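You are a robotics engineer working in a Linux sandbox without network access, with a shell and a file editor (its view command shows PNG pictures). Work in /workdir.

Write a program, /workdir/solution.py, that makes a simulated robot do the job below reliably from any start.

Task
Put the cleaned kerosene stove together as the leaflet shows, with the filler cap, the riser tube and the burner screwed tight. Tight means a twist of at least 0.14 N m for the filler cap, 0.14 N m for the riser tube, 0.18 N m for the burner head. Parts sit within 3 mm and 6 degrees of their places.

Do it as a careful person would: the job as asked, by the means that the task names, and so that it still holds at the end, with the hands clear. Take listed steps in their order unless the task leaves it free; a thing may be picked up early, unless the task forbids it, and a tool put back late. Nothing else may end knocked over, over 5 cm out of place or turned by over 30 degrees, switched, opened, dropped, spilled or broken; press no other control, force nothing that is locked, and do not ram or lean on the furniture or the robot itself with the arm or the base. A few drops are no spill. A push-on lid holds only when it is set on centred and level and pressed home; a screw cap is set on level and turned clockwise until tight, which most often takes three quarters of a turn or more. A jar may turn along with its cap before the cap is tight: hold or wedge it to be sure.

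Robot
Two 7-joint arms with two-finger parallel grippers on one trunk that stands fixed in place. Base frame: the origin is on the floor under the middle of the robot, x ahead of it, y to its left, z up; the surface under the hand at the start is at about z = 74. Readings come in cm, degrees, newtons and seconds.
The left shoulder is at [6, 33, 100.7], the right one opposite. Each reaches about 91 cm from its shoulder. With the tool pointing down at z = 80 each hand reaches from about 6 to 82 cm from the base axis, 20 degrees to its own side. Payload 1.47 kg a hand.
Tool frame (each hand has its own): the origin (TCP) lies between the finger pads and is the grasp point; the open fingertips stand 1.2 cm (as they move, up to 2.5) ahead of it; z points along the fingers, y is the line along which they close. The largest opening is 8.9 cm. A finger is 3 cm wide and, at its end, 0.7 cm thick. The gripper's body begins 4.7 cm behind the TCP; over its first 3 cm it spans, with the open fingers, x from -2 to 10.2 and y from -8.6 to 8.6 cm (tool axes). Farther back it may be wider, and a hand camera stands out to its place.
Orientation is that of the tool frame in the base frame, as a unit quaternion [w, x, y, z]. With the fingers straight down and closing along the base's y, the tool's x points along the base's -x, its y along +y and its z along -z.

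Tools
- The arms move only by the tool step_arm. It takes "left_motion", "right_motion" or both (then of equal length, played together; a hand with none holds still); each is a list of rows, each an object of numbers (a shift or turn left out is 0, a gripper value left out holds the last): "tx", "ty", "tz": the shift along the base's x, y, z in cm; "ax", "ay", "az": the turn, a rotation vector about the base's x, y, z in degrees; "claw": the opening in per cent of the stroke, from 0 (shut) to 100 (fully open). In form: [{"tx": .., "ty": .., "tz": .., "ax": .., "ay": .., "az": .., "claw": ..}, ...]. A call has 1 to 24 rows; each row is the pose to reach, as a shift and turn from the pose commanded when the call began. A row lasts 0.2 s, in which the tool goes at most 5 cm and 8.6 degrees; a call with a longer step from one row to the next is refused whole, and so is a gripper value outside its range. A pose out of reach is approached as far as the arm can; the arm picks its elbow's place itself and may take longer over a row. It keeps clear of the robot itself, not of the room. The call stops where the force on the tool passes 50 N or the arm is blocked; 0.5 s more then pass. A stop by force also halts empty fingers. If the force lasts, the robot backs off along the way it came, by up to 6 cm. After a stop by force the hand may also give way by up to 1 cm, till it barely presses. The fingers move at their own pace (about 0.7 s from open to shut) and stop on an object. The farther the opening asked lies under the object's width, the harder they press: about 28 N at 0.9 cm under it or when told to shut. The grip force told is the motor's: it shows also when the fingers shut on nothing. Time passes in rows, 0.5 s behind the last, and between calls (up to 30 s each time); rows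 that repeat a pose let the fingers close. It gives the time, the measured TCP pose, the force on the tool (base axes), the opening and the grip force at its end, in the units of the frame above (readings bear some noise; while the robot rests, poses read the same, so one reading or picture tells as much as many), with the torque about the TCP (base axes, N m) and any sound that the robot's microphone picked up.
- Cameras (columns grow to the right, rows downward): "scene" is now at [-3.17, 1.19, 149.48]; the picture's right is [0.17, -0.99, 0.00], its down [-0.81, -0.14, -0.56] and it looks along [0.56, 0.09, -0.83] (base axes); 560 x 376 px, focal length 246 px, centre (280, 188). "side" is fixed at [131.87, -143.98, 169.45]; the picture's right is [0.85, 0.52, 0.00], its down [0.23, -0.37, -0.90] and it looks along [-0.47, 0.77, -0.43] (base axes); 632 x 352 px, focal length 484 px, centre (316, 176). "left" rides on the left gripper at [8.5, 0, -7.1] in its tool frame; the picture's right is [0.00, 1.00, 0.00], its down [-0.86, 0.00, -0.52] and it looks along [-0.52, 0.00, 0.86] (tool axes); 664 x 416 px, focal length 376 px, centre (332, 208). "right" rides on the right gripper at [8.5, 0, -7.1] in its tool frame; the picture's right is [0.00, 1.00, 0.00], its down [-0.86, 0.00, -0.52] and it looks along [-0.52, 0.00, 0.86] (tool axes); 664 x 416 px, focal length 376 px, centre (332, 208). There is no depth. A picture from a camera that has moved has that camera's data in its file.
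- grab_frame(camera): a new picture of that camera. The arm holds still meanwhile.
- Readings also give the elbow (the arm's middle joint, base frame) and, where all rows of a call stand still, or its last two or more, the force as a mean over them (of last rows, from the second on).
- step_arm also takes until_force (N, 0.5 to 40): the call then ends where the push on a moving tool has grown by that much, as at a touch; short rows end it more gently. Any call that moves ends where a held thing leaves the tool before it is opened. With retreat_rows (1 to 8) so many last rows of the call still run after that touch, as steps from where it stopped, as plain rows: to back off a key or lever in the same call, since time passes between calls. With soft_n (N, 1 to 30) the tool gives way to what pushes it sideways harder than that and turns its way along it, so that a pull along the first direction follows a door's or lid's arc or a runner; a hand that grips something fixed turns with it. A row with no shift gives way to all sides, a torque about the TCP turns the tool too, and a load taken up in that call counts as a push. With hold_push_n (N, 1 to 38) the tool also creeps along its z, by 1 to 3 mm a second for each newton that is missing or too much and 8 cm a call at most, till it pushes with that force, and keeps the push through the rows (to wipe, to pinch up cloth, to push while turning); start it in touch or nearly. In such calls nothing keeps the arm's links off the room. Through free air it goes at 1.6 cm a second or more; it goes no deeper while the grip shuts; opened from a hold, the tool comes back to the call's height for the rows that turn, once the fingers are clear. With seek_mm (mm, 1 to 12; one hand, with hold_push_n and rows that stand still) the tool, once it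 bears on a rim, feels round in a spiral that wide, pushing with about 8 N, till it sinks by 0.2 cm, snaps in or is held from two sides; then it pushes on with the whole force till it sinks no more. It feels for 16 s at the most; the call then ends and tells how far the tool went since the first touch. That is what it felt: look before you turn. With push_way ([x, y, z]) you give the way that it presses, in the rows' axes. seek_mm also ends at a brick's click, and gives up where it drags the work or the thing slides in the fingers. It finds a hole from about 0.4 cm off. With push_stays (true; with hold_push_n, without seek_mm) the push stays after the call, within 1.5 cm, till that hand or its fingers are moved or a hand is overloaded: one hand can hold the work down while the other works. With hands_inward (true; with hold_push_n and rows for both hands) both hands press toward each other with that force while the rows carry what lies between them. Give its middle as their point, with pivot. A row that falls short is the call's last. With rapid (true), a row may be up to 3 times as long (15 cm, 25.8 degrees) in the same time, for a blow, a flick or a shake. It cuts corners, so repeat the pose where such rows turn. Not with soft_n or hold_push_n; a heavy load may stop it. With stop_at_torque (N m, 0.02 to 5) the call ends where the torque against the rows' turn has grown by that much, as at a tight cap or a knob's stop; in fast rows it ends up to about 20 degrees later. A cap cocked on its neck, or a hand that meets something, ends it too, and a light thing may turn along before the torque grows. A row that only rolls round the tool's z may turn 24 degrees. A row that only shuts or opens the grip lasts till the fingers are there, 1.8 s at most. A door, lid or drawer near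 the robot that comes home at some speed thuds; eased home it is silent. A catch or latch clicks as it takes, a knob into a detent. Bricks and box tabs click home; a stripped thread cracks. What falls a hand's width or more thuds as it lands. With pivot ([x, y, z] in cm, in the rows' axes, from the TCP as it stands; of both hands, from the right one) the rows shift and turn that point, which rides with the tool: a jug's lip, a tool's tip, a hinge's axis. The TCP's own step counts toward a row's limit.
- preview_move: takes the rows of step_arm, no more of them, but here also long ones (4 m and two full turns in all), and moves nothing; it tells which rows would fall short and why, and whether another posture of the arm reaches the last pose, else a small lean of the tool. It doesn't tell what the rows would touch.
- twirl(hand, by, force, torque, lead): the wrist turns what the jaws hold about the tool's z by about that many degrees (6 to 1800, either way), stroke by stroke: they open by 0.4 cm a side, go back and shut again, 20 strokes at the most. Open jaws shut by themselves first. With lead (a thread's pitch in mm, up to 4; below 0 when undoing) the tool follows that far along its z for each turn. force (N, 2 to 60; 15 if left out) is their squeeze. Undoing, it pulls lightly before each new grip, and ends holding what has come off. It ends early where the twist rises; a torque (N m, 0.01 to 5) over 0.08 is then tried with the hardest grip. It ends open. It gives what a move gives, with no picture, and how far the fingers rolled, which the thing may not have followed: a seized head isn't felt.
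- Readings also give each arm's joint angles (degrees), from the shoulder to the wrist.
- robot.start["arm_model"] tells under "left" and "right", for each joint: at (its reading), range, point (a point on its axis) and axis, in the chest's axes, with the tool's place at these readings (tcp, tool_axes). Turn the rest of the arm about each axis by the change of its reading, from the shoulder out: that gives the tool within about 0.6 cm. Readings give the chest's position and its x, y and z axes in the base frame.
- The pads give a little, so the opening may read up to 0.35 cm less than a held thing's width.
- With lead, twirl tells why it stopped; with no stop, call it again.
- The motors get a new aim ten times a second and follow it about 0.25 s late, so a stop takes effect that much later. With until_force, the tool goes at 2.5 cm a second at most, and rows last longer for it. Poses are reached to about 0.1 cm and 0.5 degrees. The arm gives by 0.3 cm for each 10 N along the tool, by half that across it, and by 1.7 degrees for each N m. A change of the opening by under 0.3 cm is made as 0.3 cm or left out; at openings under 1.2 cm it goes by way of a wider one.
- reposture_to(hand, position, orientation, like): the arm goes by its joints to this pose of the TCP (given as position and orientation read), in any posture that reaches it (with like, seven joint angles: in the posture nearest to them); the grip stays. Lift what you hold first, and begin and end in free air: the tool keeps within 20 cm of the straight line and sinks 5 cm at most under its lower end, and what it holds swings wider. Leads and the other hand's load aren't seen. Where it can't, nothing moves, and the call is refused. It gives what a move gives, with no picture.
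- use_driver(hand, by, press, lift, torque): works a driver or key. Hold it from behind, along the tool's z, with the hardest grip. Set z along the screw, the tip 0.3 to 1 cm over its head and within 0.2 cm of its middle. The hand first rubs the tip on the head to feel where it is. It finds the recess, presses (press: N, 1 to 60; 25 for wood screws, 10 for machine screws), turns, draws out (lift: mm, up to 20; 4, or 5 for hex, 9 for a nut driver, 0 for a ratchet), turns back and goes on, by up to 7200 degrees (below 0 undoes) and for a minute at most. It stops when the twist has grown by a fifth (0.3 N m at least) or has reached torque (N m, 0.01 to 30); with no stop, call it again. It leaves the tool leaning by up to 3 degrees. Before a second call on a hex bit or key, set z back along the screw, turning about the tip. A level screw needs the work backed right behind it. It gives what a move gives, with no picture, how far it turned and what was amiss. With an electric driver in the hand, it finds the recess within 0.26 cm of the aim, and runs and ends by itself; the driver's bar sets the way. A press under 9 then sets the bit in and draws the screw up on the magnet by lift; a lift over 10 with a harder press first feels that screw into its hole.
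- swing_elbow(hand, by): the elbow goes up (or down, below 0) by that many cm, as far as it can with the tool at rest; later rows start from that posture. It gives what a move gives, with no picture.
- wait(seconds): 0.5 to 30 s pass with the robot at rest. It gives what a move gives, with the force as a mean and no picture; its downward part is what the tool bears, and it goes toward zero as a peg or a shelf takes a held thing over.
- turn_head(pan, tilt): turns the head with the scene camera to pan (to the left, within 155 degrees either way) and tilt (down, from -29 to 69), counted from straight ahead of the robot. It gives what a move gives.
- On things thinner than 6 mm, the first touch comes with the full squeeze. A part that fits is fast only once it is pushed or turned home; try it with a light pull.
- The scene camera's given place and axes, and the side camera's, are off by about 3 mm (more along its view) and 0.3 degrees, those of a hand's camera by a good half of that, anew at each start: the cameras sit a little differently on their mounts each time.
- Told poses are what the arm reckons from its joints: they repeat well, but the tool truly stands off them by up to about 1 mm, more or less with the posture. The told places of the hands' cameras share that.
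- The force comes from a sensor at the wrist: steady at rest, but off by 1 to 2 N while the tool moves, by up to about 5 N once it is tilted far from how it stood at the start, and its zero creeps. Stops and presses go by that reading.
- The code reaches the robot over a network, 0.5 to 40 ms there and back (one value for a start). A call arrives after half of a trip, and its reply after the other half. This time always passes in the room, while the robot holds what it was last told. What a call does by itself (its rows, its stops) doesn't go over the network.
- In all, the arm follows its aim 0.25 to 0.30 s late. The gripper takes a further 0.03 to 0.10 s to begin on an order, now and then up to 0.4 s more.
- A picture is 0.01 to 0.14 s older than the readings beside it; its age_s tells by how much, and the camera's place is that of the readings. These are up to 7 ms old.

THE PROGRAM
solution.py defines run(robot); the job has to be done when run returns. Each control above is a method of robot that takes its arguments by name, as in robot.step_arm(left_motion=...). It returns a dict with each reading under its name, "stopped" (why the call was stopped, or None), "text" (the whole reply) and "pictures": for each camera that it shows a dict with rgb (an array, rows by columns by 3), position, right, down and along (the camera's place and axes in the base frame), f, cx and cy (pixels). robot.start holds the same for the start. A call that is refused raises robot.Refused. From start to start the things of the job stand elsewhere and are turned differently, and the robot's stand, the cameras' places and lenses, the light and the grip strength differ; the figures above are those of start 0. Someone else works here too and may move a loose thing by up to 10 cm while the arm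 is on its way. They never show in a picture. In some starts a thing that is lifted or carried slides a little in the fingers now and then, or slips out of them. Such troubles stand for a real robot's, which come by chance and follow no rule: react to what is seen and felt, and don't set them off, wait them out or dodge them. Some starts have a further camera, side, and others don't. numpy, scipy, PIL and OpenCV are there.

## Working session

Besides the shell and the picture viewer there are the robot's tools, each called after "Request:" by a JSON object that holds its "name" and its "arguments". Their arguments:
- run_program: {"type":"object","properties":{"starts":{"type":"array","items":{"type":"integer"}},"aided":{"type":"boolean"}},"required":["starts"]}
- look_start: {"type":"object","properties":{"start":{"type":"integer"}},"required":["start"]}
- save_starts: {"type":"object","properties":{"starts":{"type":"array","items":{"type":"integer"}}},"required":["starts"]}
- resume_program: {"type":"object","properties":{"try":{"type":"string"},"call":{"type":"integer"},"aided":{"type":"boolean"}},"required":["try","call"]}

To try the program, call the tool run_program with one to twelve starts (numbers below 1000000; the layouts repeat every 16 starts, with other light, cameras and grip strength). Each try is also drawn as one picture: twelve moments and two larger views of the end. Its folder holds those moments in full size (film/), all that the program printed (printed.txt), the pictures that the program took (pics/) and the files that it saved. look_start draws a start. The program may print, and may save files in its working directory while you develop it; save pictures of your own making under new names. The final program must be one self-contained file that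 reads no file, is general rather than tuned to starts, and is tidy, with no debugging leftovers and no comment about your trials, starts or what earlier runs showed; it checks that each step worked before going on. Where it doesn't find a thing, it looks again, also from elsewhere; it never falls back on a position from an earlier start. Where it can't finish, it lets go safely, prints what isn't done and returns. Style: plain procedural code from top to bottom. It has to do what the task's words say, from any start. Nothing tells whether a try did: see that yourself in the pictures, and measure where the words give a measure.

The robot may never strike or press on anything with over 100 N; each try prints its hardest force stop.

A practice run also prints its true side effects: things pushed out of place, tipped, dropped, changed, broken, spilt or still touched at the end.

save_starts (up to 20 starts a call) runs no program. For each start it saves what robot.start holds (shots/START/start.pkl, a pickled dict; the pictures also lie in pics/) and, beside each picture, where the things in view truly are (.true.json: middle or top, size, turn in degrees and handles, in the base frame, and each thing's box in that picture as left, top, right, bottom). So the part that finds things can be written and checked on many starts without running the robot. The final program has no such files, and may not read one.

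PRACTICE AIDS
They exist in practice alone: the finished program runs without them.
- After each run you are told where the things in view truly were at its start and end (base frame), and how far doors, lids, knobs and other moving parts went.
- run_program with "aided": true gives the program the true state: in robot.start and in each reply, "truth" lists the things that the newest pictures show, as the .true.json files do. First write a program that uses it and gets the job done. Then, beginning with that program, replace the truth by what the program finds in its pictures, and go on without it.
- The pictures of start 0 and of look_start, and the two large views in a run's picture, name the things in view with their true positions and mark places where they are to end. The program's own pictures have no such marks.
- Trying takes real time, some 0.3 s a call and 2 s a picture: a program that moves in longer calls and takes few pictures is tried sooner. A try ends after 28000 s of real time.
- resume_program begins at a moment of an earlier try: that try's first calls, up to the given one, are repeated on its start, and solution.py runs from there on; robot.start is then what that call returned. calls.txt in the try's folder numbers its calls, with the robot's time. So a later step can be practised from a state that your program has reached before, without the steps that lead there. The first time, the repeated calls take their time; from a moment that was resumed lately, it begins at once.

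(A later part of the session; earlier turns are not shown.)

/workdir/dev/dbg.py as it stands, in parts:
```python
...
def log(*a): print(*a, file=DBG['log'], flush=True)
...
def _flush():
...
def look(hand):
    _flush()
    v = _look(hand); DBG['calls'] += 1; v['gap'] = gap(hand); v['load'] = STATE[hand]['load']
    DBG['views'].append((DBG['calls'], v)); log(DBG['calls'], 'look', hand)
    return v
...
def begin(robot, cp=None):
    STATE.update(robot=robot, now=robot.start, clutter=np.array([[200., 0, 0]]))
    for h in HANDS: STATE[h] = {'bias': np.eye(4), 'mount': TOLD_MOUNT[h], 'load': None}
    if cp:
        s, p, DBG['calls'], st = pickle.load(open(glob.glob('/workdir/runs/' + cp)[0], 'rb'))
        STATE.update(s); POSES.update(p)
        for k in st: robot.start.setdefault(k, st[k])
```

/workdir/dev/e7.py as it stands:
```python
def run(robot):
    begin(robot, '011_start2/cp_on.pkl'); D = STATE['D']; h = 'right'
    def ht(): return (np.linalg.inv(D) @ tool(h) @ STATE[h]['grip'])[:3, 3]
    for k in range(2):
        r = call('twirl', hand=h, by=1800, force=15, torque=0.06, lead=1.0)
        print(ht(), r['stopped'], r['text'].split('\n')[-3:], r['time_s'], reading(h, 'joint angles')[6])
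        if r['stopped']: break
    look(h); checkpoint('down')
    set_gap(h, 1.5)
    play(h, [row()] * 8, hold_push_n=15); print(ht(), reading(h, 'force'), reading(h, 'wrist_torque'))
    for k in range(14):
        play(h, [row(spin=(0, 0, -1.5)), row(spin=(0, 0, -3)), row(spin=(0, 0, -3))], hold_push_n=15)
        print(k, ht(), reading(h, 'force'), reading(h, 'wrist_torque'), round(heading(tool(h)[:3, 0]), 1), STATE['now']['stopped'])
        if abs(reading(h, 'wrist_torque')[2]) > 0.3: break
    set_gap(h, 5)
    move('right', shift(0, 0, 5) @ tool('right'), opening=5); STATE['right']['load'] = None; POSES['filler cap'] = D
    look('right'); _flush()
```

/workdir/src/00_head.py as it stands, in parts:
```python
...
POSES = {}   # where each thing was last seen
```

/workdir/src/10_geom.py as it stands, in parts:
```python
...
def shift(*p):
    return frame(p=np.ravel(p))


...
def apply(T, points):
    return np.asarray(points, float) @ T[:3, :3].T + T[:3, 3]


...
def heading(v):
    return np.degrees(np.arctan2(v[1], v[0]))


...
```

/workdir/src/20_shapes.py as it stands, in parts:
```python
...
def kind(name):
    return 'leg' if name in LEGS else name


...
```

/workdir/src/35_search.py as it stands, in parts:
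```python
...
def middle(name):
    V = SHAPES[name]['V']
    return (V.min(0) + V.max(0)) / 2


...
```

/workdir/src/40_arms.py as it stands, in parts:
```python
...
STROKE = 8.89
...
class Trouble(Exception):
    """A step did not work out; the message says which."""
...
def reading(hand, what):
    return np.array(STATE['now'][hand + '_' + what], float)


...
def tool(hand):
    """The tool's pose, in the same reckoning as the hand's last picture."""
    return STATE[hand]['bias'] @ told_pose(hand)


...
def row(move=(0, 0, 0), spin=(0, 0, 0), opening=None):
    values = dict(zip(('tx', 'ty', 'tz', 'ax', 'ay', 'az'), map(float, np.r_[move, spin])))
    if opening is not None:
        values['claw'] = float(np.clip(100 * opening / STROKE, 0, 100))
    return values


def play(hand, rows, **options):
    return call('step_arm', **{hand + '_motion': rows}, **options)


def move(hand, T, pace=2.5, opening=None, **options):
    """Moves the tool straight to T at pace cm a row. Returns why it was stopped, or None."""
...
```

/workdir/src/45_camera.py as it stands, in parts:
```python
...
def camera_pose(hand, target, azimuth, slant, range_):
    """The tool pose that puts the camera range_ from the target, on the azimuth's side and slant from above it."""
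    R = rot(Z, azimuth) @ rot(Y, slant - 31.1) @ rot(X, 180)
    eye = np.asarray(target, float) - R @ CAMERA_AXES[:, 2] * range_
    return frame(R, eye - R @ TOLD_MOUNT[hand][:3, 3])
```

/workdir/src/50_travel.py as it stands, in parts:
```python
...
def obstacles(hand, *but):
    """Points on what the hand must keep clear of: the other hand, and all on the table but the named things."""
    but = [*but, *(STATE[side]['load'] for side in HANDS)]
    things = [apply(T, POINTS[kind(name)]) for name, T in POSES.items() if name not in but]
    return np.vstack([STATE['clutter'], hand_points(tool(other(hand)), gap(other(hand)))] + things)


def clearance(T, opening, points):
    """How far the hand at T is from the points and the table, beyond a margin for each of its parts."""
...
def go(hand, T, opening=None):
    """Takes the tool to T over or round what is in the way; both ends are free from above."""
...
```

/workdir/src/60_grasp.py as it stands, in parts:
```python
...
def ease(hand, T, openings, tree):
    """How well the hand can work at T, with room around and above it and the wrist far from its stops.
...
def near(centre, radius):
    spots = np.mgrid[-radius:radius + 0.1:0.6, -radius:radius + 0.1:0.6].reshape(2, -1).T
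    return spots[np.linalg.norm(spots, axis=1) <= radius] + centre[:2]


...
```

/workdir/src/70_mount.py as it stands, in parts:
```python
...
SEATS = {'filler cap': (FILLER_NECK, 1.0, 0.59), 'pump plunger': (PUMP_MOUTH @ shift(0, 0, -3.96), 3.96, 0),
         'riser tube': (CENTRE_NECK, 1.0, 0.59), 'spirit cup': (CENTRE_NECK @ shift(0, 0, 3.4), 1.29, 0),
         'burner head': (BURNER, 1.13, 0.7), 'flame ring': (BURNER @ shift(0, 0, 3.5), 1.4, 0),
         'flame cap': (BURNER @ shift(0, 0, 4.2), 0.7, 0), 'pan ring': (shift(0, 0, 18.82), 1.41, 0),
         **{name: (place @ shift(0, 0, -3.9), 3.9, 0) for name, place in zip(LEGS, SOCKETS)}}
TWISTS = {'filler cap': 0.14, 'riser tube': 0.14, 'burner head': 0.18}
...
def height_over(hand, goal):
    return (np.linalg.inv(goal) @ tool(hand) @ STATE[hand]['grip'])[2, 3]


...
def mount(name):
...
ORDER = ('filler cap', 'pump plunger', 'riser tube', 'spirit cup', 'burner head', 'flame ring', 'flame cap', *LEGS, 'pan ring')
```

```bash
cd /workdir && cat src/60_grasp.py src/70_mount.py dev/dbg.py dev/e8.py dev/show.py dev/build.sh
```

```text
# ------------------------------------------------------------------ grasping

# Grips: the width, the height of the grip's middle, how far the fingertips reach beyond it,
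# and by how much the tool may lean off the part's axis.
GRIPS = {'filler cap': [(2.86, 0.95, 0.5, (0,)), (2.86, 0.9, 0.4, (30, 55, 70, 90))],
         'pump plunger': [(2.38, 6.45, 1.0, (0, 20, 40)), (2.38, 6.45, 0.35, (40, 55, 70, 90))],
         'riser tube': [(2.64, 1.1, 0.65, (0,)), (2.64, 1.15, 0.45, (30, 45, 55, 65, 75, 90, 120, 180))],
         'spirit cup': [(5.38, 0.7, 0.45, (0, 180))],
         'burner head': [(4.18, 4.15, 0.5, (0,)), (5.36, 3.35, 0.9, (20, 35, 50, 65, 90, 115, 150, 180)),
                         (5.36, 3.35, 0.45, (105, 115, 125))],
         'flame ring': [(4.98, 1.1, 0.6, (0,)), (4.98, 1.1, 0.4, (30, 55, 90))],
         'flame cap': [(2.36, 1.75, 0.4, (0,)), (3.38, 1.0, 0.5, (30, 55, 90, 180))],
         'leg': [(0.48, 16.2, 1.8, (0,))],
         'pan ring': [(2.7, 0.55, 0.35, (0,))]}


def grasp(name, grip, lean, roll):
    """A tool pose in the part's frame: rolled about the part's axis and leaning off it about the jaws' line."""
    width, height, reach, _ = grip
    return (turn(Z, roll) @ shift(0, 7.54 * (name == 'pan ring'), height) @ turn(X, 180) @ turn(Y, lean)
            @ shift(0, 0, reach - fingertip(width)))


def levelled(name, T):
    """The same pose of a round part with its y level."""
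    if name not in PROFILES:
        return T
    return frame(rot(Z, heading(T[:3, 2])) @ rot(Y, angle(T[:3, 2], Z)), T[:3, 3])


def ease(hand, T, openings, tree):
    """How well the hand can work at T, with room around and above it and the wrist far from its stops.

    None if it cannot.
    """
    if angle(T[:3, 2], -Z) > 82:
        return None
    room = min(clearance(T, opening, tree.data) for opening in openings)
    q = posture(hand, T) if room > 0 else None
    if q is None or arm_clearance(hand, q, tree) < 1:
        return None
    back = T @ shift(0, 0, -4)
    if posture(hand, back) is None or min(clearance(shift(0, 0, up) @ back, max(openings), tree.data) for up in (0, 5, 12)) < 0.3:
        return None
    return min(room, 0.3) - (q[6] / 220) ** 4 - (angle(T[:3, 2], -Z) / 120) ** 2


def hiders(name):
    """What may hide the named thing from a camera."""
    return [(SHAPES[kind(thing)], T) for thing, T in POSES.items()
            if thing not in (name, *PLATES) and distance(T, POSES[name])[0] < 25
            and thing not in (STATE[hand]['load'] for hand in HANDS)]


def among(name, views):
    return [{**view, 'hiders': view['hiders'] + hiders(name)} for view in views]


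def look_at(hand, name, azimuth, height):
    """A picture of a thing from height above it, from about the azimuth's side."""
    points = apply(POSES[name], POINTS[kind(name)])
    above = np.r_[apply(POSES[name], middle(kind(name)))[:2], points[:, 2].max() + height]
    tree = cKDTree(obstacles(hand))
    for up in (0, 4, 8, 14):
        for aside in (0, 30, -30, 60, -60, 90, -90, 180):
            T = pointing_down(azimuth + aside, above + up * Z)
            if clearance(T, STROKE, tree.data) > 2 and ease(hand, T, [STROKE], tree) is not None:
                go(hand, T, STROKE)
                return look(hand)
    raise Trouble('the %s is out of reach' % name)


def near(centre, radius):
    spots = np.mgrid[-radius:radius + 0.1:0.6, -radius:radius + 0.1:0.6].reshape(2, -1).T
    return spots[np.linalg.norm(spots, axis=1) <= radius] + centre[:2]


def sight(hand, name, azimuth):
    """Finds a loose part anew, at first where it was last seen. Returns the views that show it."""
    views = [look_at(hand, name, azimuth, 22 if name == 'pan ring' else 9)]
    if name in LEGS:
        POSES[name], merit = fit(SHAPES['leg'], POSES[name], among(name, views), [0.3, 0.3, 0.1, 1.5, 1.5, 3], (10, 6, 3, 2))
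    else:
        POSES[name], merit = candidates(name, views, near(apply(POSES[name], middle(name)), 1.8))[0]
    note(name, merit)
    return views


def ways_to_take(hand, name, grip, lean, tree):
    """The grasps of this kind for which there is room where the part is, as (ease, grasp, opening)."""
    P = levelled(name, POSES[name])
    rolls = (0, 180) if name in LEGS or (P[2, 2] < 0.8 and P[2, 2] > -0.8) else range(0, 360, 10)
    for spare in (2.0, 1.4, 0.9, 0.6):
        grasps = [grasp(name, grip, lean, roll) for roll in rolls]
        ways = [(ease(hand, P @ G, (grip[0] + spare, grip[0]), tree), G, grip[0] + spare) for G in grasps]
        ways = [(merit + 0.1 * spare, G, opening) for merit, G, opening in ways if merit is not None]
        if ways:
            return ways
    return []


def ways_to_put(hand, name, G, width, goal, tree):
    """The poses like goal at which a part held by G can be let go, as (ease, pose)."""
    poses = [goal @ turn(Z, roll) for roll in (range(0, 360, 15) if name in PROFILES else [0])]
    ways = [(ease(hand, P @ G, (width, width + 0.8), tree), P) for P in poses]
    return [way for way in ways if way[0] is not None]


def plan(name, goal, hands):
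    """The best way to take a part so that it can be put at goal: (hand, grasp, width, opening), or None."""
    best, trees = None, {hand: cKDTree(obstacles(hand, name)) for hand in hands}
    kinds = [(grip, side * lean) for grip in GRIPS[kind(name)] for lean in grip[3] for side in (1, -1)[:1 + (lean > 0)]]
    for grip, lean in sorted(kinds, key=lambda k: abs(k[1])):
        for hand in hands if abs(lean) < 82 and (best is None or best[0] < 0.3) else ():
            takes = sorted(ways_to_take(hand, name, grip, lean, trees[hand]), key=lambda way: -way[0])
            for merit, G, opening in takes[:2 if name in LEGS else 1]:
                puts = ways_to_put(hand, name, G, grip[0], goal, trees[hand])
                merit += max([way[0] for way in puts], default=-99) + 0.02 * min(len(puts), 5) - abs(lean) / 300
                if puts and (best is None or merit > best[0]):
                    best = (merit, hand, G, grip[0], opening)
    return best and best[1:]


def take(hand, name, G, width, opening, views):
    """Picks a part up, after a last look at it from just before the grasp."""
    T = levelled(name, POSES[name])
    go(hand, T @ G @ shift(0, 0, -5), min(opening + 1.5, STROKE))
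    views = among(name, views + [look(hand)])
    if name in LEGS:
        T, support = fit(SHAPES['leg'], T, views, [0.3, 0.3, 0.1, 1.5, 1.5, 3], (6, 3, 2))
    else:
        T, support = refine(name, T, views)
    POSES[name] = T
    note(name, support)
    settle(hand, T @ G @ shift(0, 0, -3.5), opening)
    stopped = move(hand, T @ G, 1.0, until_force=4)
    set_gap(hand, max(width - 1.0, 0))
    STATE[hand].update(load=name, grip=np.linalg.inv(tool(hand)) @ T)
    log('took', name, stopped, gap(hand), width, (np.linalg.inv(T @ G) @ tool(hand))[:3, 3])
    STATE[hand]['grip'][1, 3] -= apply(STATE[hand]['grip'], apply(G, [0, 0, 2]))[1]
    move(hand, shift(0, 0, 6) @ tool(hand))


def in_hand(hand, view):
    """Measures how the load sits in the fingers."""
    name, grip = STATE[hand]['load'], STATE[hand]['grip']
    shape = SHAPES[kind(name)]
    seen = {**view, 'T': STATE[hand]['mount'], 'hiders': [(hider, np.eye(4)) for hider, _ in view['hiders'][:2]]}
    pads = shift(0, 0, fingertip(gap(hand)) - 0.7)
    own = {**shape, 'V': apply(np.linalg.inv(pads) @ grip, shape['V']), 'N': shape['N'] @ grip[:3, :3].T}
    T, support = fit(own, pads, [seen], [0.1, 0.05, 0.1, 1, 2.5, 1], (8, 4, 2.5, 2))
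    log('in hand', round(support, 2), T[:3, 3] - pads[:3, 3], rotvec(T[:3, :3]))
    STATE[hand]['grip'] = T @ np.linalg.inv(pads) @ grip
    view['hiders'].append((shape, view['tool'] @ STATE[hand]['grip']))
# ------------------------------------------------------------------ mounting

BURNER = CENTRE_NECK @ shift(0, 0, 3.56)
# For each part: its place in the tank's frame, how far above that it first meets what takes it,
# and how far above that it comes to rest when it is only set on.
SEATS = {'filler cap': (FILLER_NECK, 1.0, 0.59), 'pump plunger': (PUMP_MOUTH @ shift(0, 0, -3.96), 3.96, 0),
         'riser tube': (CENTRE_NECK, 1.0, 0.59), 'spirit cup': (CENTRE_NECK @ shift(0, 0, 3.4), 1.29, 0),
         'burner head': (BURNER, 1.13, 0.7), 'flame ring': (BURNER @ shift(0, 0, 3.5), 1.4, 0),
         'flame cap': (BURNER @ shift(0, 0, 4.2), 0.7, 0), 'pan ring': (shift(0, 0, 18.82), 1.41, 0),
         **{name: (place @ shift(0, 0, -3.9), 3.9, 0) for name, place in zip(LEGS, SOCKETS)}}
TWISTS = {'filler cap': 0.14, 'riser tube': 0.14, 'burner head': 0.18}
PITCH = 0.15


def seat(name):
    return POSES['tank'] @ SEATS[name][0]


def rest_on_seat(name):
    return seat(name) @ shift(0, 0, SEATS[name][2])


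def find_stove(views, reach=(8, 4, 2.5, 2)):
    """Fits the tank, with all that is on it, to the views."""
    before = POSES['tank']
    own = {name: np.linalg.inv(before) @ POSES[name] for name in ['tank', *STATE['mounted']]}
    shape = mesh(*[(apply(T, V), F) for name, T in own.items() for V, F in SOLIDS[kind(name)]])
    level = frame(rot(Z, heading(before[:3, 0])), [*before[:2, 3], TABLE])
    T, support = fit(shape, level, views, [0.4, 0.4, 0.1, 0.15, 0.15, 3], reach)
    POSES.update({name: T @ place for name, place in own.items()})
    note('tank', support)
    return support


def aim(hand, name):
    """Hovers over the seat and looks at it from two sides. Returns the pose at which the load will rest."""
    tree, own = cKDTree(obstacles(hand)), np.linalg.inv(STATE[hand]['grip'])
    ways = ways_to_put(hand, name, own, gap(hand), rest_on_seat(name), tree)
    if not ways:
        raise Trouble('the %s cannot be brought to its place as it is held' % name)
    goal = max(ways, key=lambda way: way[0])[1]
    hover = SEATS[name][1] - SEATS[name][2] + min(0.5 + 1.8 * np.abs(SHAPES[kind(name)]['V'][:, 1]).max(), 5.5)
    axis = seat(name) @ shift(0, 0, hover)
    sides = [(ease(hand, P, [gap(hand)], tree), P) for roll in (70, -70, 45, -45)
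             for P in [goal @ turn(Z, roll) @ shift(0, 0, hover) @ own]]
    sides = [P for merit, P in sides if merit is not None and (name not in LEGS or True)][:1]
    views = []
    for P in sides + [goal @ shift(0, 0, hover) @ own]:
        go(hand, P)
        views.append(look(hand))
        in_hand(hand, views[-1])
    place = np.linalg.inv(POSES['tank']) @ goal
    find_stove(views)
    return POSES['tank'] @ place


def height_over(hand, goal):
    return (np.linalg.inv(goal) @ tool(hand) @ STATE[hand]['grip'])[2, 3]


def let_go(hand):
    name = STATE[hand]['load']
    POSES[name] = tool(hand) @ STATE[hand]['grip']
    set_gap(hand, gap(hand) + 0.9)
    STATE[hand]['load'] = None
    move(hand, tool(hand) @ shift(0, 0, -5))


def put(hand, name):
    goal = aim(hand, name)
    own = np.linalg.inv(STATE[hand]['grip'])
    settle(hand, goal @ shift(0, 0, SEATS[name][1] - SEATS[name][2] + 0.5) @ own)
    checkpoint('over ' + name)
    stopped = move(hand, goal @ shift(0, 0, -0.6) @ own, 0.3, until_force=5)
    log('put', name, 'height', round(height_over(hand, goal), 2), bool(stopped))
    let_go(hand)
    STATE['mounted'].append(name)


def brace(name):
    """Holds the tank down with the left fingertips, clear of the hand that will turn the named part."""
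    work = rest_on_seat(name) @ grasp(name, GRIPS[name][0], 0, 0)
    swept = [hand_points(work @ turn(Z, roll), GRIPS[name][0][0] + 1) for roll in range(0, 360, 30)]
    swept = np.vstack([p[np.linalg.norm(p[:, :2] - work[:2, 3], axis=1) < 8] for p in swept])
    tree = cKDTree(np.r_[obstacles('left'), swept])
    tank = apply(POSES['tank'], POINTS['tank'])
    ways = []
    for azimuth in range(-30, 250, 20):
        tip = POSES['tank'][:3, 3] + rot(Z, azimuth) @ [6.0, 0, 6.4]
        for aside, lean, roll in [(a, b, c) for a in (0, 35, -35) for b in (40, 55) for c in (0, 90, -90)]:
            R = rot(Z, azimuth + aside) @ rot(Y, lean) @ rot(X, 180) @ rot(Z, roll)
            T = frame(R, tip + 1.8 * Z) @ shift(0, 0, -fingertip(1))
            room = clearance(T, 1, swept)
            merit = ease('left', T, [1], tree) if room > 1.5 and clearance(shift(0, 0, -1.2) @ T, 1, np.r_[tree.data[tree.data[:, 2] > 82], [[0, 0, 0]]]) > 0.5 else None
            if merit is not None:
                ways.append((merit + 0.1 * min(room, 4) - abs(aside) / 300, T, azimuth, aside, lean, roll))
    for way in sorted(ways, key=lambda way: -way[0])[:6]:
        T = way[1]
        log('brace', len(ways), round(way[0], 2), way[2:])
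        try:
            set_gap('left', 1)
            go('left', shift(0, 0, 2.5) @ T)
        except Trouble:
            continue
        if move('left', shift(0, 0, -2.5) @ T, 0.4, until_force=5):
            play('left', [row()] * 6, hold_push_n=18, push_way=[0, 0, -1], push_stays=True)
            return
    raise Trouble('the tank could not be held')


def tighten(name):
    hand, grip = 'right', GRIPS[name][0]
    brace(name)
    tree = cKDTree(obstacles(hand, name))
    rolls = np.arange(0, 360, 15)
    merits = [ease(hand, seat(name) @ grasp(name, grip, 0, roll), (grip[0], grip[0] + 0.9), tree) for roll in rolls]
    merits = np.array([-9 if merit is None else merit for merit in merits])
    first = rolls[np.argmax([min(np.roll(merits, -k)[np.arange(-8, 1)]) for k in range(len(rolls))])]
    log('sector', first, merits.round(1))
    views = []
    for roll in (first - 80, first):
        go(hand, rest_on_seat(name) @ shift(0, 0, 5) @ grasp(name, grip, 0, roll), grip[0] + 3)
        views.append(look(hand))
    find_stove(views)
    T, support = fit(SHAPES[name], rest_on_seat(name), among(name, views), [0.2, 0.2, 0.3, 3, 3, 0.01])
    log('on stud', round(support, 2), (np.linalg.inv(seat(name)) @ T)[:3, 3], round(angle(T[:3, 2], Z), 1))
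    checkpoint('tighten ' + name)
    height = SEATS[name][2]
    for stroke in range(16):
        start = seat(name) @ shift(0, 0, max(height, 0)) @ grasp(name, grip, 0, first)
        if stroke == 0:
            settle(hand, start @ shift(0, 0, -2), grip[0] + 0.9)
        move(hand, start)
        set_gap(hand, grip[0] - 1)
        shares = np.arange(1, 21) / 20
        reply = play(hand, [row((0, 0, -PITCH / 3 * s), (0, 0, -120 * s)) for s in shares], stop_at_torque=0.1)
        height -= PITCH / 3
        if reply['stopped']:
            for k in range(12):
                play(hand, [row(spin=(0, 0, -2))] * 3)
                log('   twist', round(heading(tool(hand)[:3, 0]), 1), reading(hand, 'wrist_torque')[2])
                if reading(hand, 'wrist_torque')[2] > 0.33:
                    break
        set_gap(hand, grip[0] + 0.9)
        if reply['stopped']:
            break
    POSES[name] = seat(name)
    move(hand, shift(0, 0, 5) @ tool(hand))
    move('left', shift(0, 0, 5) @ tool('left'))
    park('left')


def check(hand, name):
    azimuth = heading(tool(hand)[:3, 0])
    views = [look_at(hand, name, azimuth + d, 20 if name == 'pan ring' else 7) for d in (0, 75)]
    find_stove(views)
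    T, support = fit(SHAPES[kind(name)], seat(name), among(name, views), [0.2, 0.2, 0.3, 3, 3, 0.01 if name in PROFILES else 3])
    log('CHECK', name, round(support, 2), (np.linalg.inv(seat(name)) @ T)[:3, 3], round(angle(T[:3, 2], seat(name)[:3, 2]), 1))
    POSES[name] = T


def mount(name):
    hands = ('left',) if name in (*LEGS, 'pump plunger') else ('right',)
    engage(hands[0])
    hand, G, width, opening = plan(name, rest_on_seat(name), hands)
    views = sight(hand, name, heading((levelled(name, POSES[name]) @ G)[:3, 0]) + 70)
    hand, G, width, opening = plan(name, rest_on_seat(name), hands)
    take(hand, name, G, width, opening, views)
    put(hand, name)
    checkpoint('put ' + name)
    if name in TWISTS:
        tighten(name)
    check(hand, name)
    checkpoint('done ' + name)


ORDER = ('filler cap', 'pump plunger', 'riser tube', 'spirit cup', 'burner head', 'flame ring', 'flame cap', *LEGS, 'pan ring')
# ---- development only: checkpoints, logging and overlays
import pickle, os, glob, time
np.set_printoptions(precision=2, suppress=True, linewidth=200)
DBG = {'calls': 0, 'views': [], 'n': 0, 'log': open('log.txt', 'w')}
def log(*a): print(*a, file=DBG['log'], flush=True)
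def note(name, merit):
    log('  seen', name, round(float(merit), 2), apply(POSES[name], middle(kind(name))).round(2), 'tilt', round(angle(POSES[name][:3, 2], Z), 1))
def _flush():
    for k, v in DBG['views']:
        keep = {a: b for a, b in v.items() if isinstance(a, str) and a != 'hiders'}
        keep['rgb'] = np.clip(v['rgb'] + .5, 0, 255).astype(np.uint8)
        poses = dict(POSES)
        for h in HANDS:
            if STATE[h]['load'] and h == v['hand']: poses[STATE[h]['load']] = v['tool'] @ STATE[h]['grip']
        pickle.dump((keep, poses, v.get('load')), open('v%03d.pkl' % k, 'wb'))
    DBG['views'] = []
_call, _look = call, look
def call(control, **a):
    _flush()
    r = _call(control, **a)
    DBG['calls'] += 1
    h = a.get('hand') or ('left' if 'left_motion' in a else 'right')
    opts = {k: v for k, v in a.items() if k not in ('hand', 'left_motion', 'right_motion', 'position', 'orientation', 'like')}
    log('%d %s %s %s p%s f%s m%s g%.2f/%.0f %s' % (DBG['calls'], control[:4], h[0], opts or '', reading(h, 'position'), reading(h, 'force').round(1), reading(h, 'wrist_torque'), gap(h), reading(h, 'grasp_force'), (r['stopped'] or '')[:90]))
    if control == 'twirl' or 'seek_mm' in a or 'sound' in r['text'] or 'heard' in r['text']: log('     TEXT', [l for l in r['text'].split('\n') if not l.startswith(('left_', 'right_', 'chest', 'head', 'time'))])
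    return r
def look(hand):
    _flush()
    v = _look(hand); DBG['calls'] += 1; v['gap'] = gap(hand); v['load'] = STATE[hand]['load']
    DBG['views'].append((DBG['calls'], v)); log(DBG['calls'], 'look', hand)
    return v
def checkpoint(label):
    _flush()
    log('== checkpoint', label, 'call', DBG['calls'])
    pickle.dump(({k: v for k, v in STATE.items() if k not in ('robot', 'now')}, POSES, DBG['calls'], {k: STATE['robot'].start[k] for k in ('arm_model', 'chest position')}), open('cp_%s.pkl' % label.replace(' ', '_'), 'wb'))
def begin(robot, cp=None):
    STATE.update(robot=robot, now=robot.start, clutter=np.array([[200., 0, 0]]))
    for h in HANDS: STATE[h] = {'bias': np.eye(4), 'mount': TOLD_MOUNT[h], 'load': None}
    if cp:
        s, p, DBG['calls'], st = pickle.load(open(glob.glob('/workdir/runs/' + cp)[0], 'rb'))
        STATE.update(s); POSES.update(p)
        for k in st: robot.start.setdefault(k, st[k])
def run(robot):
    begin(robot, '011_start2/cp_surveyed.pkl'); STATE['mounted'] = []
    try:
        for name in ORDER[:2]: mount(name)
    finally: _flush()
exec(open('/workdir/dev/data.py').read())
run=glob.glob('/workdir/runs/'+sys.argv[1]+'*')[0]; ims=[];lab=[]
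for a in sys.argv[2:]:
    k,*rest=a.split(':'); v,poses,load=pickle.load(open(f'{run}/v{int(k):03d}.pkl','rb'))
    v['rgb']=v['rgb'].astype(np.float32); fing=[(finger_shape(v['gap']),v['tool']),(knuckle_shape(v['gap']),v['tool'])]
    items=[(SHAPES[kind(n)],T) for n,T in poses.items() if inside(v,project(v,apply(T,POINTS[kind(n)]))[0]).any()]
    v['hiders']=fing; v['mutual']=True
    if rest and rest[0]=='raw': items=[]; rest=rest[1:]
    if rest:
        c=np.array(eval(rest[0]),float); ims.append(overlay(v,items,c=c[:2],half=(c[2],c[2]*.75),scale=520/2/c[2],spacing=4))
    else: ims.append(overlay(v,items,c=np.array([332,208.]),half=(277,208),scale=520/2/277,spacing=5))
    lab.append(k)
sheet(ims,3,'/workdir/tmp/a.png',lab)
#!/bin/bash
# usage: build.sh [dev files appended]
cd /workdir; python3 - "$@" <<'P'
import glob,sys
s='\n'.join(open(f).read().rstrip('\n')+'\n\n' for f in sorted(glob.glob('src/*.py'))+['dev/'+a for a in sys.argv[1:]])
open('solution.py','w').write(s.rstrip('\n')+'\n')
compile(s,'solution.py','exec')
P
```

```bash
cd /workdir && export OMP_NUM_THREADS=1 && ls runs/014_start2 runs/014_start2/film | head -80 && python3 dev/show.py 014 139 147 149 149:raw 160:raw 162:raw
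```

```text
runs/014_start2:
calls.txt
cp_done_filler_cap.pkl
cp_done_pump_plunger.pkl
cp_over_filler_cap.pkl
cp_over_pump_plunger.pkl
cp_put_filler_cap.pkl
cp_put_pump_plunger.pkl
cp_tighten_filler_cap.pkl
film
film.png
log.txt
pics
printed.txt
solution.py
v037.pkl
v041.pkl
v050.pkl
v052.pkl
v067.pkl
v069.pkl
v129.pkl
v131.pkl
v135.pkl
v139.pkl
v147.pkl
v149.pkl
v160.pkl
v162.pkl

runs/014_start2/film:
00_0s.png
01_18s.png
02_38s.png
03_54s.png
04_69s.png
05_87s.png
06_117s.png
07_142s.png
08_180s.png
09_217s.png
10_259s.png
11_299s.png
```

View /workdir/tmp/a.png

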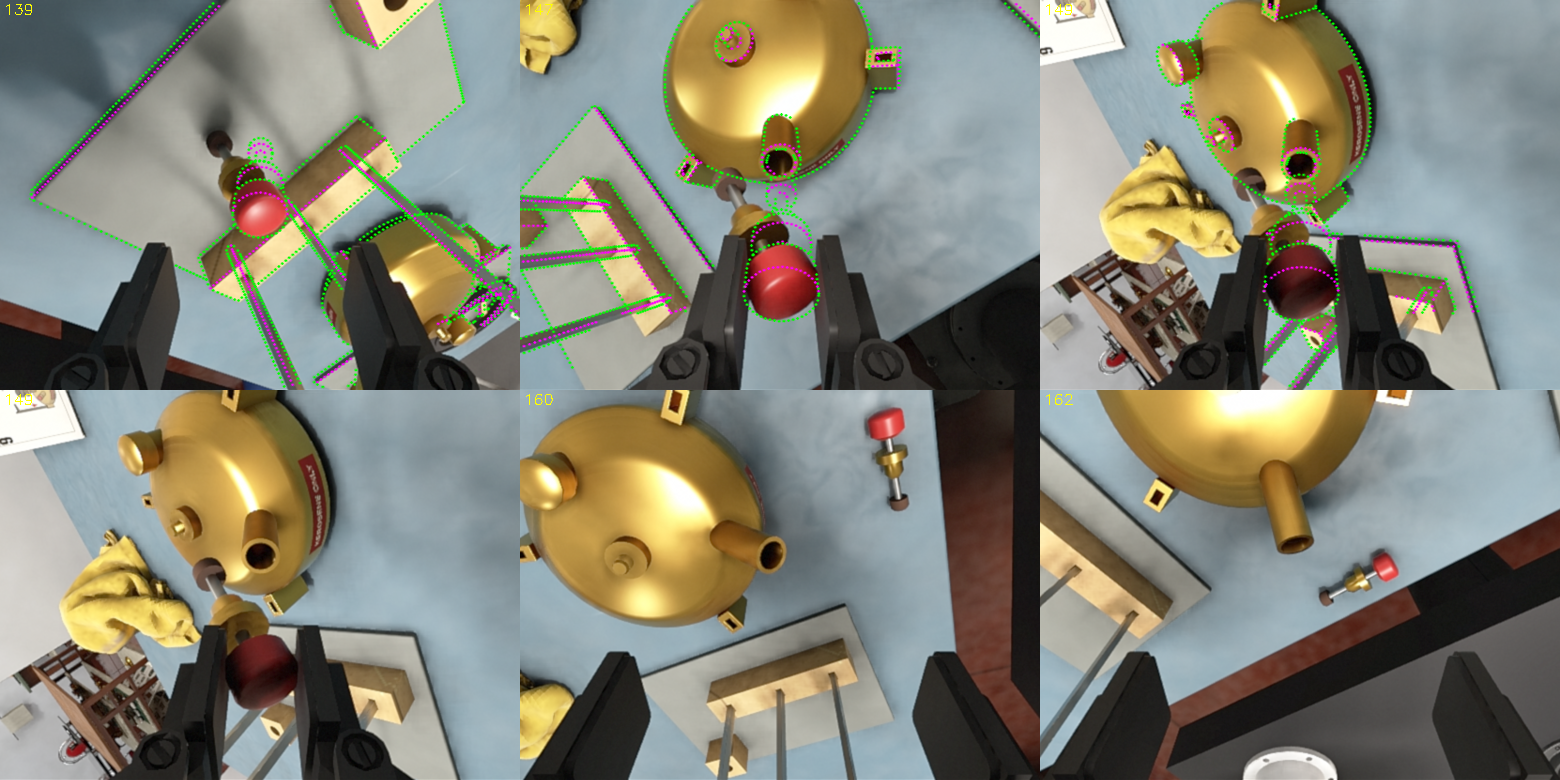

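```bash
cd /workdir && python3 - <<'E'
import re
p='src/60_grasp.py'; s=open(p).read()
a=s.index('def look_at('); b=s.index('def near(')
s=s[:a]+'''def look_round(hand, target, range_, azimuth, slant=35):
    """Two pictures of a point from different sides, the last from about the azimuth's."""
    tree, poses = cKDTree(obstacles(hand)), {}
    for aside in range(-180, 180, 30):
        for farther, steeper in ((0, 0), (5, 10), (11, 20), (18, 25)):
            T = camera_pose(hand, target, azimuth + aside, slant - steeper, range_ + farther)
            merit = ease(hand, T, [STROKE], tree) if clearance(T, STROKE, tree.data) > 2.2 else None
            if merit is not None:
                poses[aside] = (merit - farther / 25, T)
                break
    pairs = [(poses[a][0] + poses[b][0] - abs(b) / 300 - abs(abs(a - b) - 90) / 100, a, b)
             for a in poses for b in poses if 0 < abs(a - b) <= 150]
    if not pairs:
        raise Trouble('the %s hand cannot look there' % hand)
    views = []
    for aside in max(pairs)[1:]:
        go(hand, poses[aside][1], STROKE)
        views.append(look(hand))
    return views


def look_at(hand, name, azimuth):
    own = middle(kind(name))
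    range_, slant = {'pan ring': (32, 25), 'leg': (30, 45)}.get(kind(name), (22, 35))
    return look_round(hand, apply(POSES[name], own), range_, azimuth, slant)


'''+s[b:]
s=s.replace("views = [look_at(hand, name, azimuth, 22 if name == 'pan ring' else 9)]","views = look_at(hand, name, azimuth)")
open(p,'w').write(s)
p='src/70_mount.py'; s=open(p).read()
s=s.replace("views = [look_at(hand, name, azimuth + d, 20 if name == 'pan ring' else 7) for d in (0, 75)]","views = look_at(hand, name, azimuth)")
s=s.replace("[:3, 0]) + 70)","[:3, 0]))")
s=s.replace('''    stopped = move(hand, goal @ shift(0, 0, -0.6) @ own, 0.3, until_force=5)
    log('put', name, 'height', round(height_over(hand, goal), 2), bool(stopped))
''','''    stopped = move(hand, goal @ shift(0, 0, -0.6) @ own, 0.3, until_force=5)
    log('put', name, 'height', round(height_over(hand, goal), 2), bool(stopped))
    way = -goal[:3, 2]
    if height_over(hand, goal) > SEATS[name][1] - SEATS[name][2] - 0.25:
        play(hand, [row()] * 4, hold_push_n=9, seek_mm=4, push_way=way.tolist())
        log('seek', name, 'height', round(height_over(hand, goal), 2))
    for k in range(12 if name not in TWISTS else 0):
        play(hand, [row(way * 0.15)] * 3)
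        push = -reading(hand, 'force') @ way
        log('   push', round(height_over(hand, goal), 2), round(push, 1))
        if push > 12:
            break
''')
s=s.replace('''            for k in range(12):
                play(hand, [row(spin=(0, 0, -2))] * 3)
                log('   twist', round(heading(tool(hand)[:3, 0]), 1), reading(hand, 'wrist_torque')[2])
                if reading(hand, 'wrist_torque')[2] > 0.33:''','''            for k in range(14):
                play(hand, [row(spin=(0, 0, -3))] * 3)
                log('   twist', round(heading(tool(hand)[:3, 0]), 1), reading(hand, 'wrist_torque')[2])
                if reading(hand, 'wrist_torque')[2] > 1.5 * TWISTS[name]:''')
s=s.replace("    move('left', shift(0, 0, 5) @ tool('left'))\n","    move('left', shift(0, 0, 3) @ tool('left') @ shift(0, 0, -3))\n")
open(p,'w').write(s)
E
cat > dev/e8.py <<'E'
def run(robot):
    begin(robot, '014_start2/cp_done_filler_cap.pkl')
    try:
        for name in ORDER[1:7]: mount(name)
    finally: _flush()
E
dev/build.sh dbg.py e8.py; sed -n '128,133p' runs/014_start2/calls.txt | cut -c1-150
```

```text
128 245.9 s step_arm
129 245.9 s grab_frame
130 248.1 s reposture_to
131 248.1 s grab_frame
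132 251.2 s reposture_to
133 258.7 s reposture_to
```

Request:
{"name": "resume_program", "arguments": {"try": "014_start2", "call": 131}}

```text
start 2: the program crashed; ended at 386 s after 126 calls; force stops 0; side effects: none; picture: runs/015_start2/film.png
truly, at the start (base frame, cm): stove tank middle [47.4, 9.6, 79.4], turned -101.0 degrees; spirit cup middle [33.5, -20.0, 75.4], turned -90.0 degrees; flame ring middle [46.3, -6.6, 75.5], turned -74.0 degrees; flame cap middle [40.3, -22.9, 75.9], turned 136.0 degrees; pump plunger middle [42.2, 36.2, 78.4], turned 59.0 degrees; stove leg middle [37.5, 29.7, 84.3], turned -84.0 degrees; stove leg middle [43.0, 30.3, 84.3], turned -84.0 degrees; stove leg middle [48.4, 30.8, 84.3], turned -84.0 degrees; pan ring middle [54.0, -20.0, 76.1], turned -90.0 degrees; filler cap middle [41.0, -29.0, 75.6], turned -90.0 degrees; riser tube middle [33.5, -28.5, 77.1], turned -90.0 degrees; burner head middle [37.7, -11.4, 77.2], turned 28.0 degrees; burner parts board middle [46.5, -20.0, 74.8], turned -90.0 degrees; leg rack middle [45.7, 32.6, 75.9], turned -84.0 degrees
truly, at the end (base frame, cm): stove tank middle [45.2, 7.5, 79.4], turned -84.0 degrees; spirit cup middle [33.5, -20.0, 75.4], turned -90.0 degrees; flame ring middle [46.3, -6.6, 75.5], turned -74.0 degrees; flame cap middle [40.3, -22.9, 75.9], turned 136.0 degrees; pump plunger middle [29.8, 13.8, 75.1], turned -97.0 degrees; stove leg middle [37.5, 29.7, 84.3], turned -84.0 degrees; stove leg middle [43.0, 30.3, 84.3], turned -84.0 degrees; stove leg middle [48.4, 30.8, 84.3], turned -84.0 degrees; pan ring middle [54.0, -20.0, 76.1], turned -90.0 degrees; filler cap middle [48.6, 2.6, 82.7], turned 13.0 degrees; riser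 tube middle [62.6, 14.7, 75.4], turned -116.0 degrees; burner head middle [37.7, -11.4, 77.2], turned 28.0 degrees; leg rack middle [45.7, 32.6, 75.9], turned -84.0 degrees; burner parts board middle [46.5, -20.0, 74.8], turned -90.0 degrees; yellow school t-shirt middle [77.9, 22.0, 77.5], its own corners (two of the hem, then the upper outer ends) [[69.8, 22.5, 74.2], [77.4, 24.3, 74.1], [79.5, 12.2, 74.1], [71.8, 29.3, 74.3]], the middle of its top edge [87.1, 16.7, 74.2], 17% lying open
Traceback (most recent call last):
  File "solution.py", line 1363, in run
    for name in ORDER[1:7]: mount(name)
                            ~~~~~^^^^^^
  File "solution.py", line 1308, in mount
    tighten(name)
    ~~~~~~~^^^^^^
  File "solution.py", line 1249, in tighten
    brace(name)
    ~~~~~^^^^^^
  File "solution.py", line 1244, in brace
    raise Trouble('the tank could not be held')
<run_path>.Trouble: the tank could not be held
```

```bash
cd /workdir && cut -c1-210 runs/015_start2/log.txt | head -170
```

```text
132 repo r  p[ 24.03 -52.   111.98] f[-0.3  0.  -0.3] m[-0.01 -0.05  0.  ] g8.89/0 
133 repo l  p[ 44.57  36.23 101.1 ] f[ 0.  -0.2 -0.2] m[0.02 0.02 0.  ] g0.86/0 
134 step l  p[ 44.48  36.24 101.1 ] f[ 0.3 -0.1 -0.2] m[ 0.01  0.07 -0.01] g8.85/0 
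135 look left
136 repo l  p[42.16 39.85 95.55] f[ 0.3 -0.2 -0.4] m[ 0.03  0.05 -0.02] g8.85/0 
137 step l  p[42.17 39.85 89.92] f[ 0.2  0.  -0.1] m[ 0.01  0.04 -0.02] g8.85/0 
138 look left
  seen pump plunger 0.71 [42.36 36.2  78.5 ] tilt 0.2
139 step l  p[42.16 39.83 95.95] f[ 0.5  0.  -0.4] m[ 0.    0.07 -0.02] g8.85/0 
140 repo l  p[43.08 38.22 95.97] f[ 0.2  0.2 -0.4] m[-0.04  0.06 -0.02] g8.85/0 
141 step l  p[43.09 38.23 95.95] f[ 0.2 -0.1 -0.3] m[ 0.    0.05 -0.02] g5.85/0 
142 step l  p[43.08 38.25 87.33] f[ 0.3 -0.1 -0.2] m[ 0.    0.05 -0.03] g5.85/0 
143 look left
  seen pump plunger 0.67 [42.34 36.23 78.55] tilt 0.2
144 step l  p[42.85 37.84 86.04] f[ 0.5  0.1 -0.2] m[-0.03  0.09 -0.03] g4.33/0 
145 step l {'until_force': 4} p[42.44 36.67 82.71] f[ 0.4  0.  -0.2] m[-0.01  0.07 -0.03] g4.33/0 
146 step l  p[42.45 36.67 82.71] f[0.5 0.  0. ] m[-0.02  0.06 -0.03] g2.38/25 
took pump plunger None 2.38 2.38 [-0.03 -0.    0.02]
147 step l  p[42.42 36.73 88.72] f[ 0.2 -0.2 -0.7] m[ 0.    0.04 -0.04] g2.38/25 
148 step l  p[ 42.42  36.72 107.06] f[ 0.3 -0.1 -0.7] m[-0.01  0.05 -0.04] g2.38/24 
149 repo l  p[ 31.33  11.54 107.  ] f[ 0.4 -0.2 -0.7] m[0.03 0.06 0.02] g2.38/25 
150 step l  p[31.33 11.63 92.05] f[ 0.4 -0.2 -0.3] m[0.01 0.08 0.02] g2.38/24 
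151 look left
in hand 0.62 [-0.01 -0.    0.05] [ 0.3  -0.25 -0.1 ]
152 repo l  p[31.63 11.91 92.32] f[ 0.1 -0.1 -0.1] m[0.02 0.05 0.  ] g2.38/24 
153 look left
in hand 0.6 [-0.02  0.    0.02] [-0.01 -0.35 -0.01]
  seen tank 0.07 [46.82  9.48 79.28] tilt 0.0
154 step l  p[32.56 11.39 90.63] f[ 0.2 -0.2 -0.7] m[0.04 0.04 0.01] g2.38/24 
155 step l  p[32.67 11.4  90.64] f[ 0.3  0.  -0.6] m[ 0.01  0.05 -0.01] g2.38/24 
156 step l  p[32.58 11.36 90.65] f[ 0.4  0.  -0.3] m[0.   0.08 0.  ] g2.38/24 
== checkpoint over pump plunger call 156
157 step l {'until_force': 5} p[35.73 10.84 87.13] f[ 0.3 -0.2 -0.5] m[0.03 0.07 0.  ] g2.38/24 stopped in row 18 (left hand): the force on the tool changed by as much as was asked; the 
put pump plunger height -0.25 True
158 step l  p[35.81 10.84 87.14] f[-1.2 -0.1  2.4] m[0.03 0.03 0.  ] g2.38/24 
   push -0.3 2.6
159 step l  p[35.87 10.81 87.14] f[-2.5  0.5  4.4] m[0.06 0.04 0.02] g2.38/24 
   push -0.34 5.0
160 step l  p[36.   10.85 86.82] f[-0.9  0.7  1.7] m[0.06 0.   0.04] g2.38/24 
   push -0.66 1.9
161 step l  p[36.1  10.77 86.75] f[-0.4  0.3  1.2] m[0.04 0.03 0.01] g2.38/24 
   push -0.79 1.2
162 step l  p[36.22 10.8  86.62] f[-0.3  0.3  1. ] m[ 0.03 -0.02  0.02] g2.38/24 
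   push -0.96 1.0
163 step l  p[36.29 10.8  86.53] f[-0.4  0.   0.7] m[0.05 0.03 0.01] g2.38/25 
   push -1.07 0.8
164 step l  p[36.39 10.8  86.4 ] f[-0.6 -0.5  1.6] m[ 0.02  0.01 -0.01] g2.38/25 
   push -1.24 1.6
165 step l  p[36.51 10.73 86.3 ] f[0.  0.2 0.4] m[0.06 0.02 0.03] g2.38/24 
   push -1.4 0.3
166 step l  p[36.57 10.75 86.23] f[-0.4 -0.2  1.5] m[ 0.    0.   -0.01] g2.38/25 
   push -1.49 1.4
167 step l  p[36.66 10.78 86.1 ] f[-0.1  0.5  0.8] m[0.04 0.04 0.02] g2.38/24 
   push -1.64 0.7
168 step l  p[36.82 10.72 85.99] f[-0.5  0.2  1.5] m[0.01 0.01 0.01] g2.38/24 
   push -1.83 1.5
169 step l  p[36.92 10.72 85.82] f[ 0.3 -0.2  0.1] m[0.04 0.07 0.02] g2.38/25 
   push -2.03 -0.1
170 step l  p[36.92 10.72 85.82] f[ 0.3 -0.2 -0.2] m[0.02 0.07 0.01] g3.31/0 
171 step l  p[35.14 10.89 90.51] f[ 0.5 -0.2 -0.1] m[ 0.04  0.09 -0.01] g3.31/0 
== checkpoint put pump plunger call 171
172 step l  p[35.12 10.81 93.74] f[ 0.3 -0.1 -0.4] m[ 0.01  0.04 -0.02] g3.31/0 
173 repo l  p[38.44  6.91 93.69] f[ 0.  -0.2 -0.2] m[ 0.04  0.02 -0.02] g3.31/0 
174 step l  p[38.43  6.89 93.73] f[ 0.2 -0.2 -0.3] m[ 0.04  0.04 -0.02] g8.85/0 
175 look left
176 repo l  p[42.8   9.59 93.82] f[ 0.3 -0.1 -0.1] m[ 0.02  0.07 -0.02] g8.89/0 
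177 look left
  seen tank 0.06 [46.77  9.43 79.6 ] tilt 0.1
CHECK pump plunger 0.11 [ 0.01 -0.12 -0.09] 1.6
== checkpoint done pump plunger call 177
178 repo l  p[ 23.85  51.94 111.95] f[ 0.4  0.  -0.2] m[ 0.01  0.08 -0.01] g8.85/0 
179 repo r  p[ 33.06 -25.03  88.81] f[-0.3  0.  -0.1] m[ 0.   -0.05  0.  ] g8.89/0 
180 look right
181 repo r  p[ 37.1  -28.12  88.79] f[-0.1  0.1  0. ] m[-0.02 -0.03  0.01] g8.89/0 
182 look right
  seen riser tube 0.7 [ 33.45 -28.5   77.13] tilt 0.2
183 repo r  p[ 33.47 -28.45  82.72] f[-0.2  0.  -0.1] m[ 0.   -0.03  0.  ] g8.89/0 
184 step r  p[ 33.47 -28.45  82.72] f[-0.3  0.   0. ] m[-0.01 -0.04  0.  ] g6.20/0 
185 look right
  seen riser tube 0.57 [ 33.44 -28.49  77.14] tilt 0.3
186 step r  p[ 33.38 -28.56  81.25] f[-0.2  0.2  0. ] m[-0.04 -0.04 -0.01] g4.60/0 
187 step r  p[ 33.52 -28.55  81.24] f[-0.1  0.3 -0.1] m[-0.05 -0.02  0.  ] g4.60/0 
188 step r {'until_force': 4} p[ 33.49 -28.53  77.76] f[-0.1  0.2  0. ] m[-0.03 -0.03  0.  ] g4.60/0 
189 step r  p[ 33.5  -28.53  77.77] f[-0.1  0.3  0.2] m[-0.04 -0.02  0.  ] g2.77/28 
took riser tube None 2.77 2.64 [ 0.04  0.01 -0.02]
190 step r  p[ 33.41 -28.53  83.77] f[-0.1  0.2 -1.2] m[-0.03 -0.02  0.  ] g2.77/28 
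191 repo r  p[46.68  9.54 89.44] f[-0.1  0.2 -1.2] m[-0.04 -0.03 -0.01] g2.77/28 
192 look right
in hand 0.49 [-0.01 -0.01  0.05] [ 0.17 -0.25 -0.04]
193 repo r  p[46.73  9.48 89.47] f[-0.3  0.1 -1.2] m[-0.02 -0.04  0.  ] g2.77/28 
194 look right
in hand 0.5 [-0.04  0.    0.04] [ 0.06  0.15 -0.02]
  seen tank 0.05 [46.6   9.31 79.33] tilt 0.0
195 step r  p[46.63  9.35 86.81] f[-0.1  0.1 -1.2] m[-0.02 -0.03  0.  ] g2.77/28 
196 step r  p[46.62  9.36 86.89] f[-0.1  0.1 -1.3] m[-0.03 -0.02  0.  ] g2.77/27 
== checkpoint over riser tube call 196
197 step r {'until_force': 5} p[46.65  9.35 85.37] f[ 0.   0.  -1.2] m[ 0.   -0.01  0.  ] g2.77/28 
put riser tube height -0.59 False
198 step r  p[46.66  9.35 85.37] f[ 0.   0.  -0.1] m[-0.01  0.    0.  ] g3.67/0 
199 step r  p[46.64  9.33 90.38] f[ 0.1  0.  -0.2] m[-0.01  0.   -0.01] g3.67/0 
== checkpoint put riser tube call 199
brace 2 0.26 (210, 0, 55, 0)
200 step l  p[ 23.89  51.92 111.96] f[ 0.2 -0.1 -0.2] m[ 0.02  0.05 -0.02] g1.05/0 
201 step l  p[ 23.89  51.95 126.92] f[ 0.2 -0.1 -0.1] m[ 0.01  0.04 -0.02] g1.05/0 
202 repo l  p[ 39.5    5.22 127.  ] f[ 0.3 -0.2 -0.2] m[0.02 0.02 0.03] g1.05/0 
203 step l  p[ 39.5    5.24 126.9 ] f[ 0.2 -0.2 -0.1] m[0.03 0.03 0.04] g1.05/0 
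204 step l {'until_force': 5} p[ 39.52   5.27 126.82] f[ 0.4 -0.4  0. ] m[0.04 0.06 0.07] g1.05/0 
205 step l {'until_force': 5} p[ 39.52   5.26 126.82] f[ 0.4 -0.3 -0.1] m[0.04 0.04 0.06] g1.05/0 
206 step l {'until_force': 5} p[ 39.53   5.27 126.82] f[ 0.4 -0.4  0. ] m[0.03 0.05 0.07] g1.05/0 
207 step l {'until_force': 5} p[ 39.52   5.26 126.82] f[ 0.4 -0.3 -0.2] m[0.04 0.04 0.06] g1.05/0 
208 step l {'until_force': 5} p[ 39.53   5.27 126.82] f[ 0.4 -0.3 -0.1] m[0.04 0.04 0.06] g1.05/0 
brace 2 0.26 (230, 0, 55, 0)
209 step l  p[ 39.53   5.27 126.82] f[ 0.5 -0.4  0. ] m[0.04 0.06 0.07] g1.05/0 
210 step l  p[ 39.48   5.25 129.8 ] f[ 0.3 -0.4 -0.4] m[0.06 0.01 0.05] g1.05/0 
211 step l  p[ 39.48   5.25 132.76] f[ 0.3 -0.4 -0.5] m[ 0.07 -0.01  0.05] g1.05/0 
212 repo l  p[ 46.47   9.22 129.9 ] f[ 0.3 -0.3 -0.3] m[0.05 0.02 0.05] g1.05/0 
213 repo l  p[ 49.99  11.19 129.88] f[ 0.3 -0.3 -0.3] m[0.06 0.01 0.05] g1.05/0 
214 step l  p[ 50.03  11.28 132.8 ] f[ 0.3 -0.3 -0.4] m[ 0.07 -0.01  0.05] g1.05/0 
215 repo l  p[ 51.82  12.28 132.84] f[ 0.2 -0.4 -0.2] m[0.05 0.   0.05] g1.05/0 
216 repo l  p[ 58.87  17.95 129.89] f[-0.1 -0.2 -0.6] m[ 0.08 -0.03  0.04] g1.05/0 
217 repo l  p[ 62.41  20.73 129.85] f[ 0.1 -0.4 -0.2] m[0.06 0.   0.05] g1.05/0 
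218 step l  p[ 62.41  20.7  132.86] f[ 0.2 -0.4 -0.5] m[ 0.08 -0.01  0.05] g1.05/0 
219 repo l  p[ 64.21  22.19 132.87] f[ 0.3 -0.3 -0.4] m[0.08 0.   0.07] g1.05/0 
220 repo l  p[ 46.61   7.52 129.85] f[ 0.4 -0.2  0. ] m[0.02 0.03 0.05] g1.05/0 
221 step l  p[ 46.62   7.61 132.83] f[ 0.1 -0.4 -0.3] m[ 0.06 -0.01  0.04] g1.05/0 
222 repo l  p[ 50.13  10.47 129.78] f[ 0.2 -0.4 -0.2] m[0.06 0.01 0.06] g1.05/0 
223 repo l  p[ 51.91  11.9  129.85] f[ 0.3 -0.6 -0.3] m[0.08 0.   0.07] g1.05/0 
224 step l  p[ 51.9   11.88 132.78] f[ 0.2 -0.4 -0.3] m[0.06 0.   0.04] g1.05/0 
225 repo l  p[ 52.79  12.56 132.89] f[ 0.2 -0.4 -0.5] m[ 0.07 -0.01  0.05] g1.05/0 
226 repo l  p[ 59.42  18.04 129.86] f[ 0.5 -0.2 -0.4] m[0.05 0.02 0.06] g1.05/0 
227 repo l  p[ 62.76  20.79 129.89] f[ 0.2 -0.3 -0.3] m[0.06 0.   0.05] g1.05/0 
228 step l  p[ 62.73  20.74 132.83] f[ 0.2 -0.3 -0.3] m[0.06 0.01 0.04] g1.05/0 
229 repo l  p[ 64.4   22.17 132.88] f[ 0.2 -0.3 -0.2] m[0.04 0.01 0.04] g1.05/0 
```

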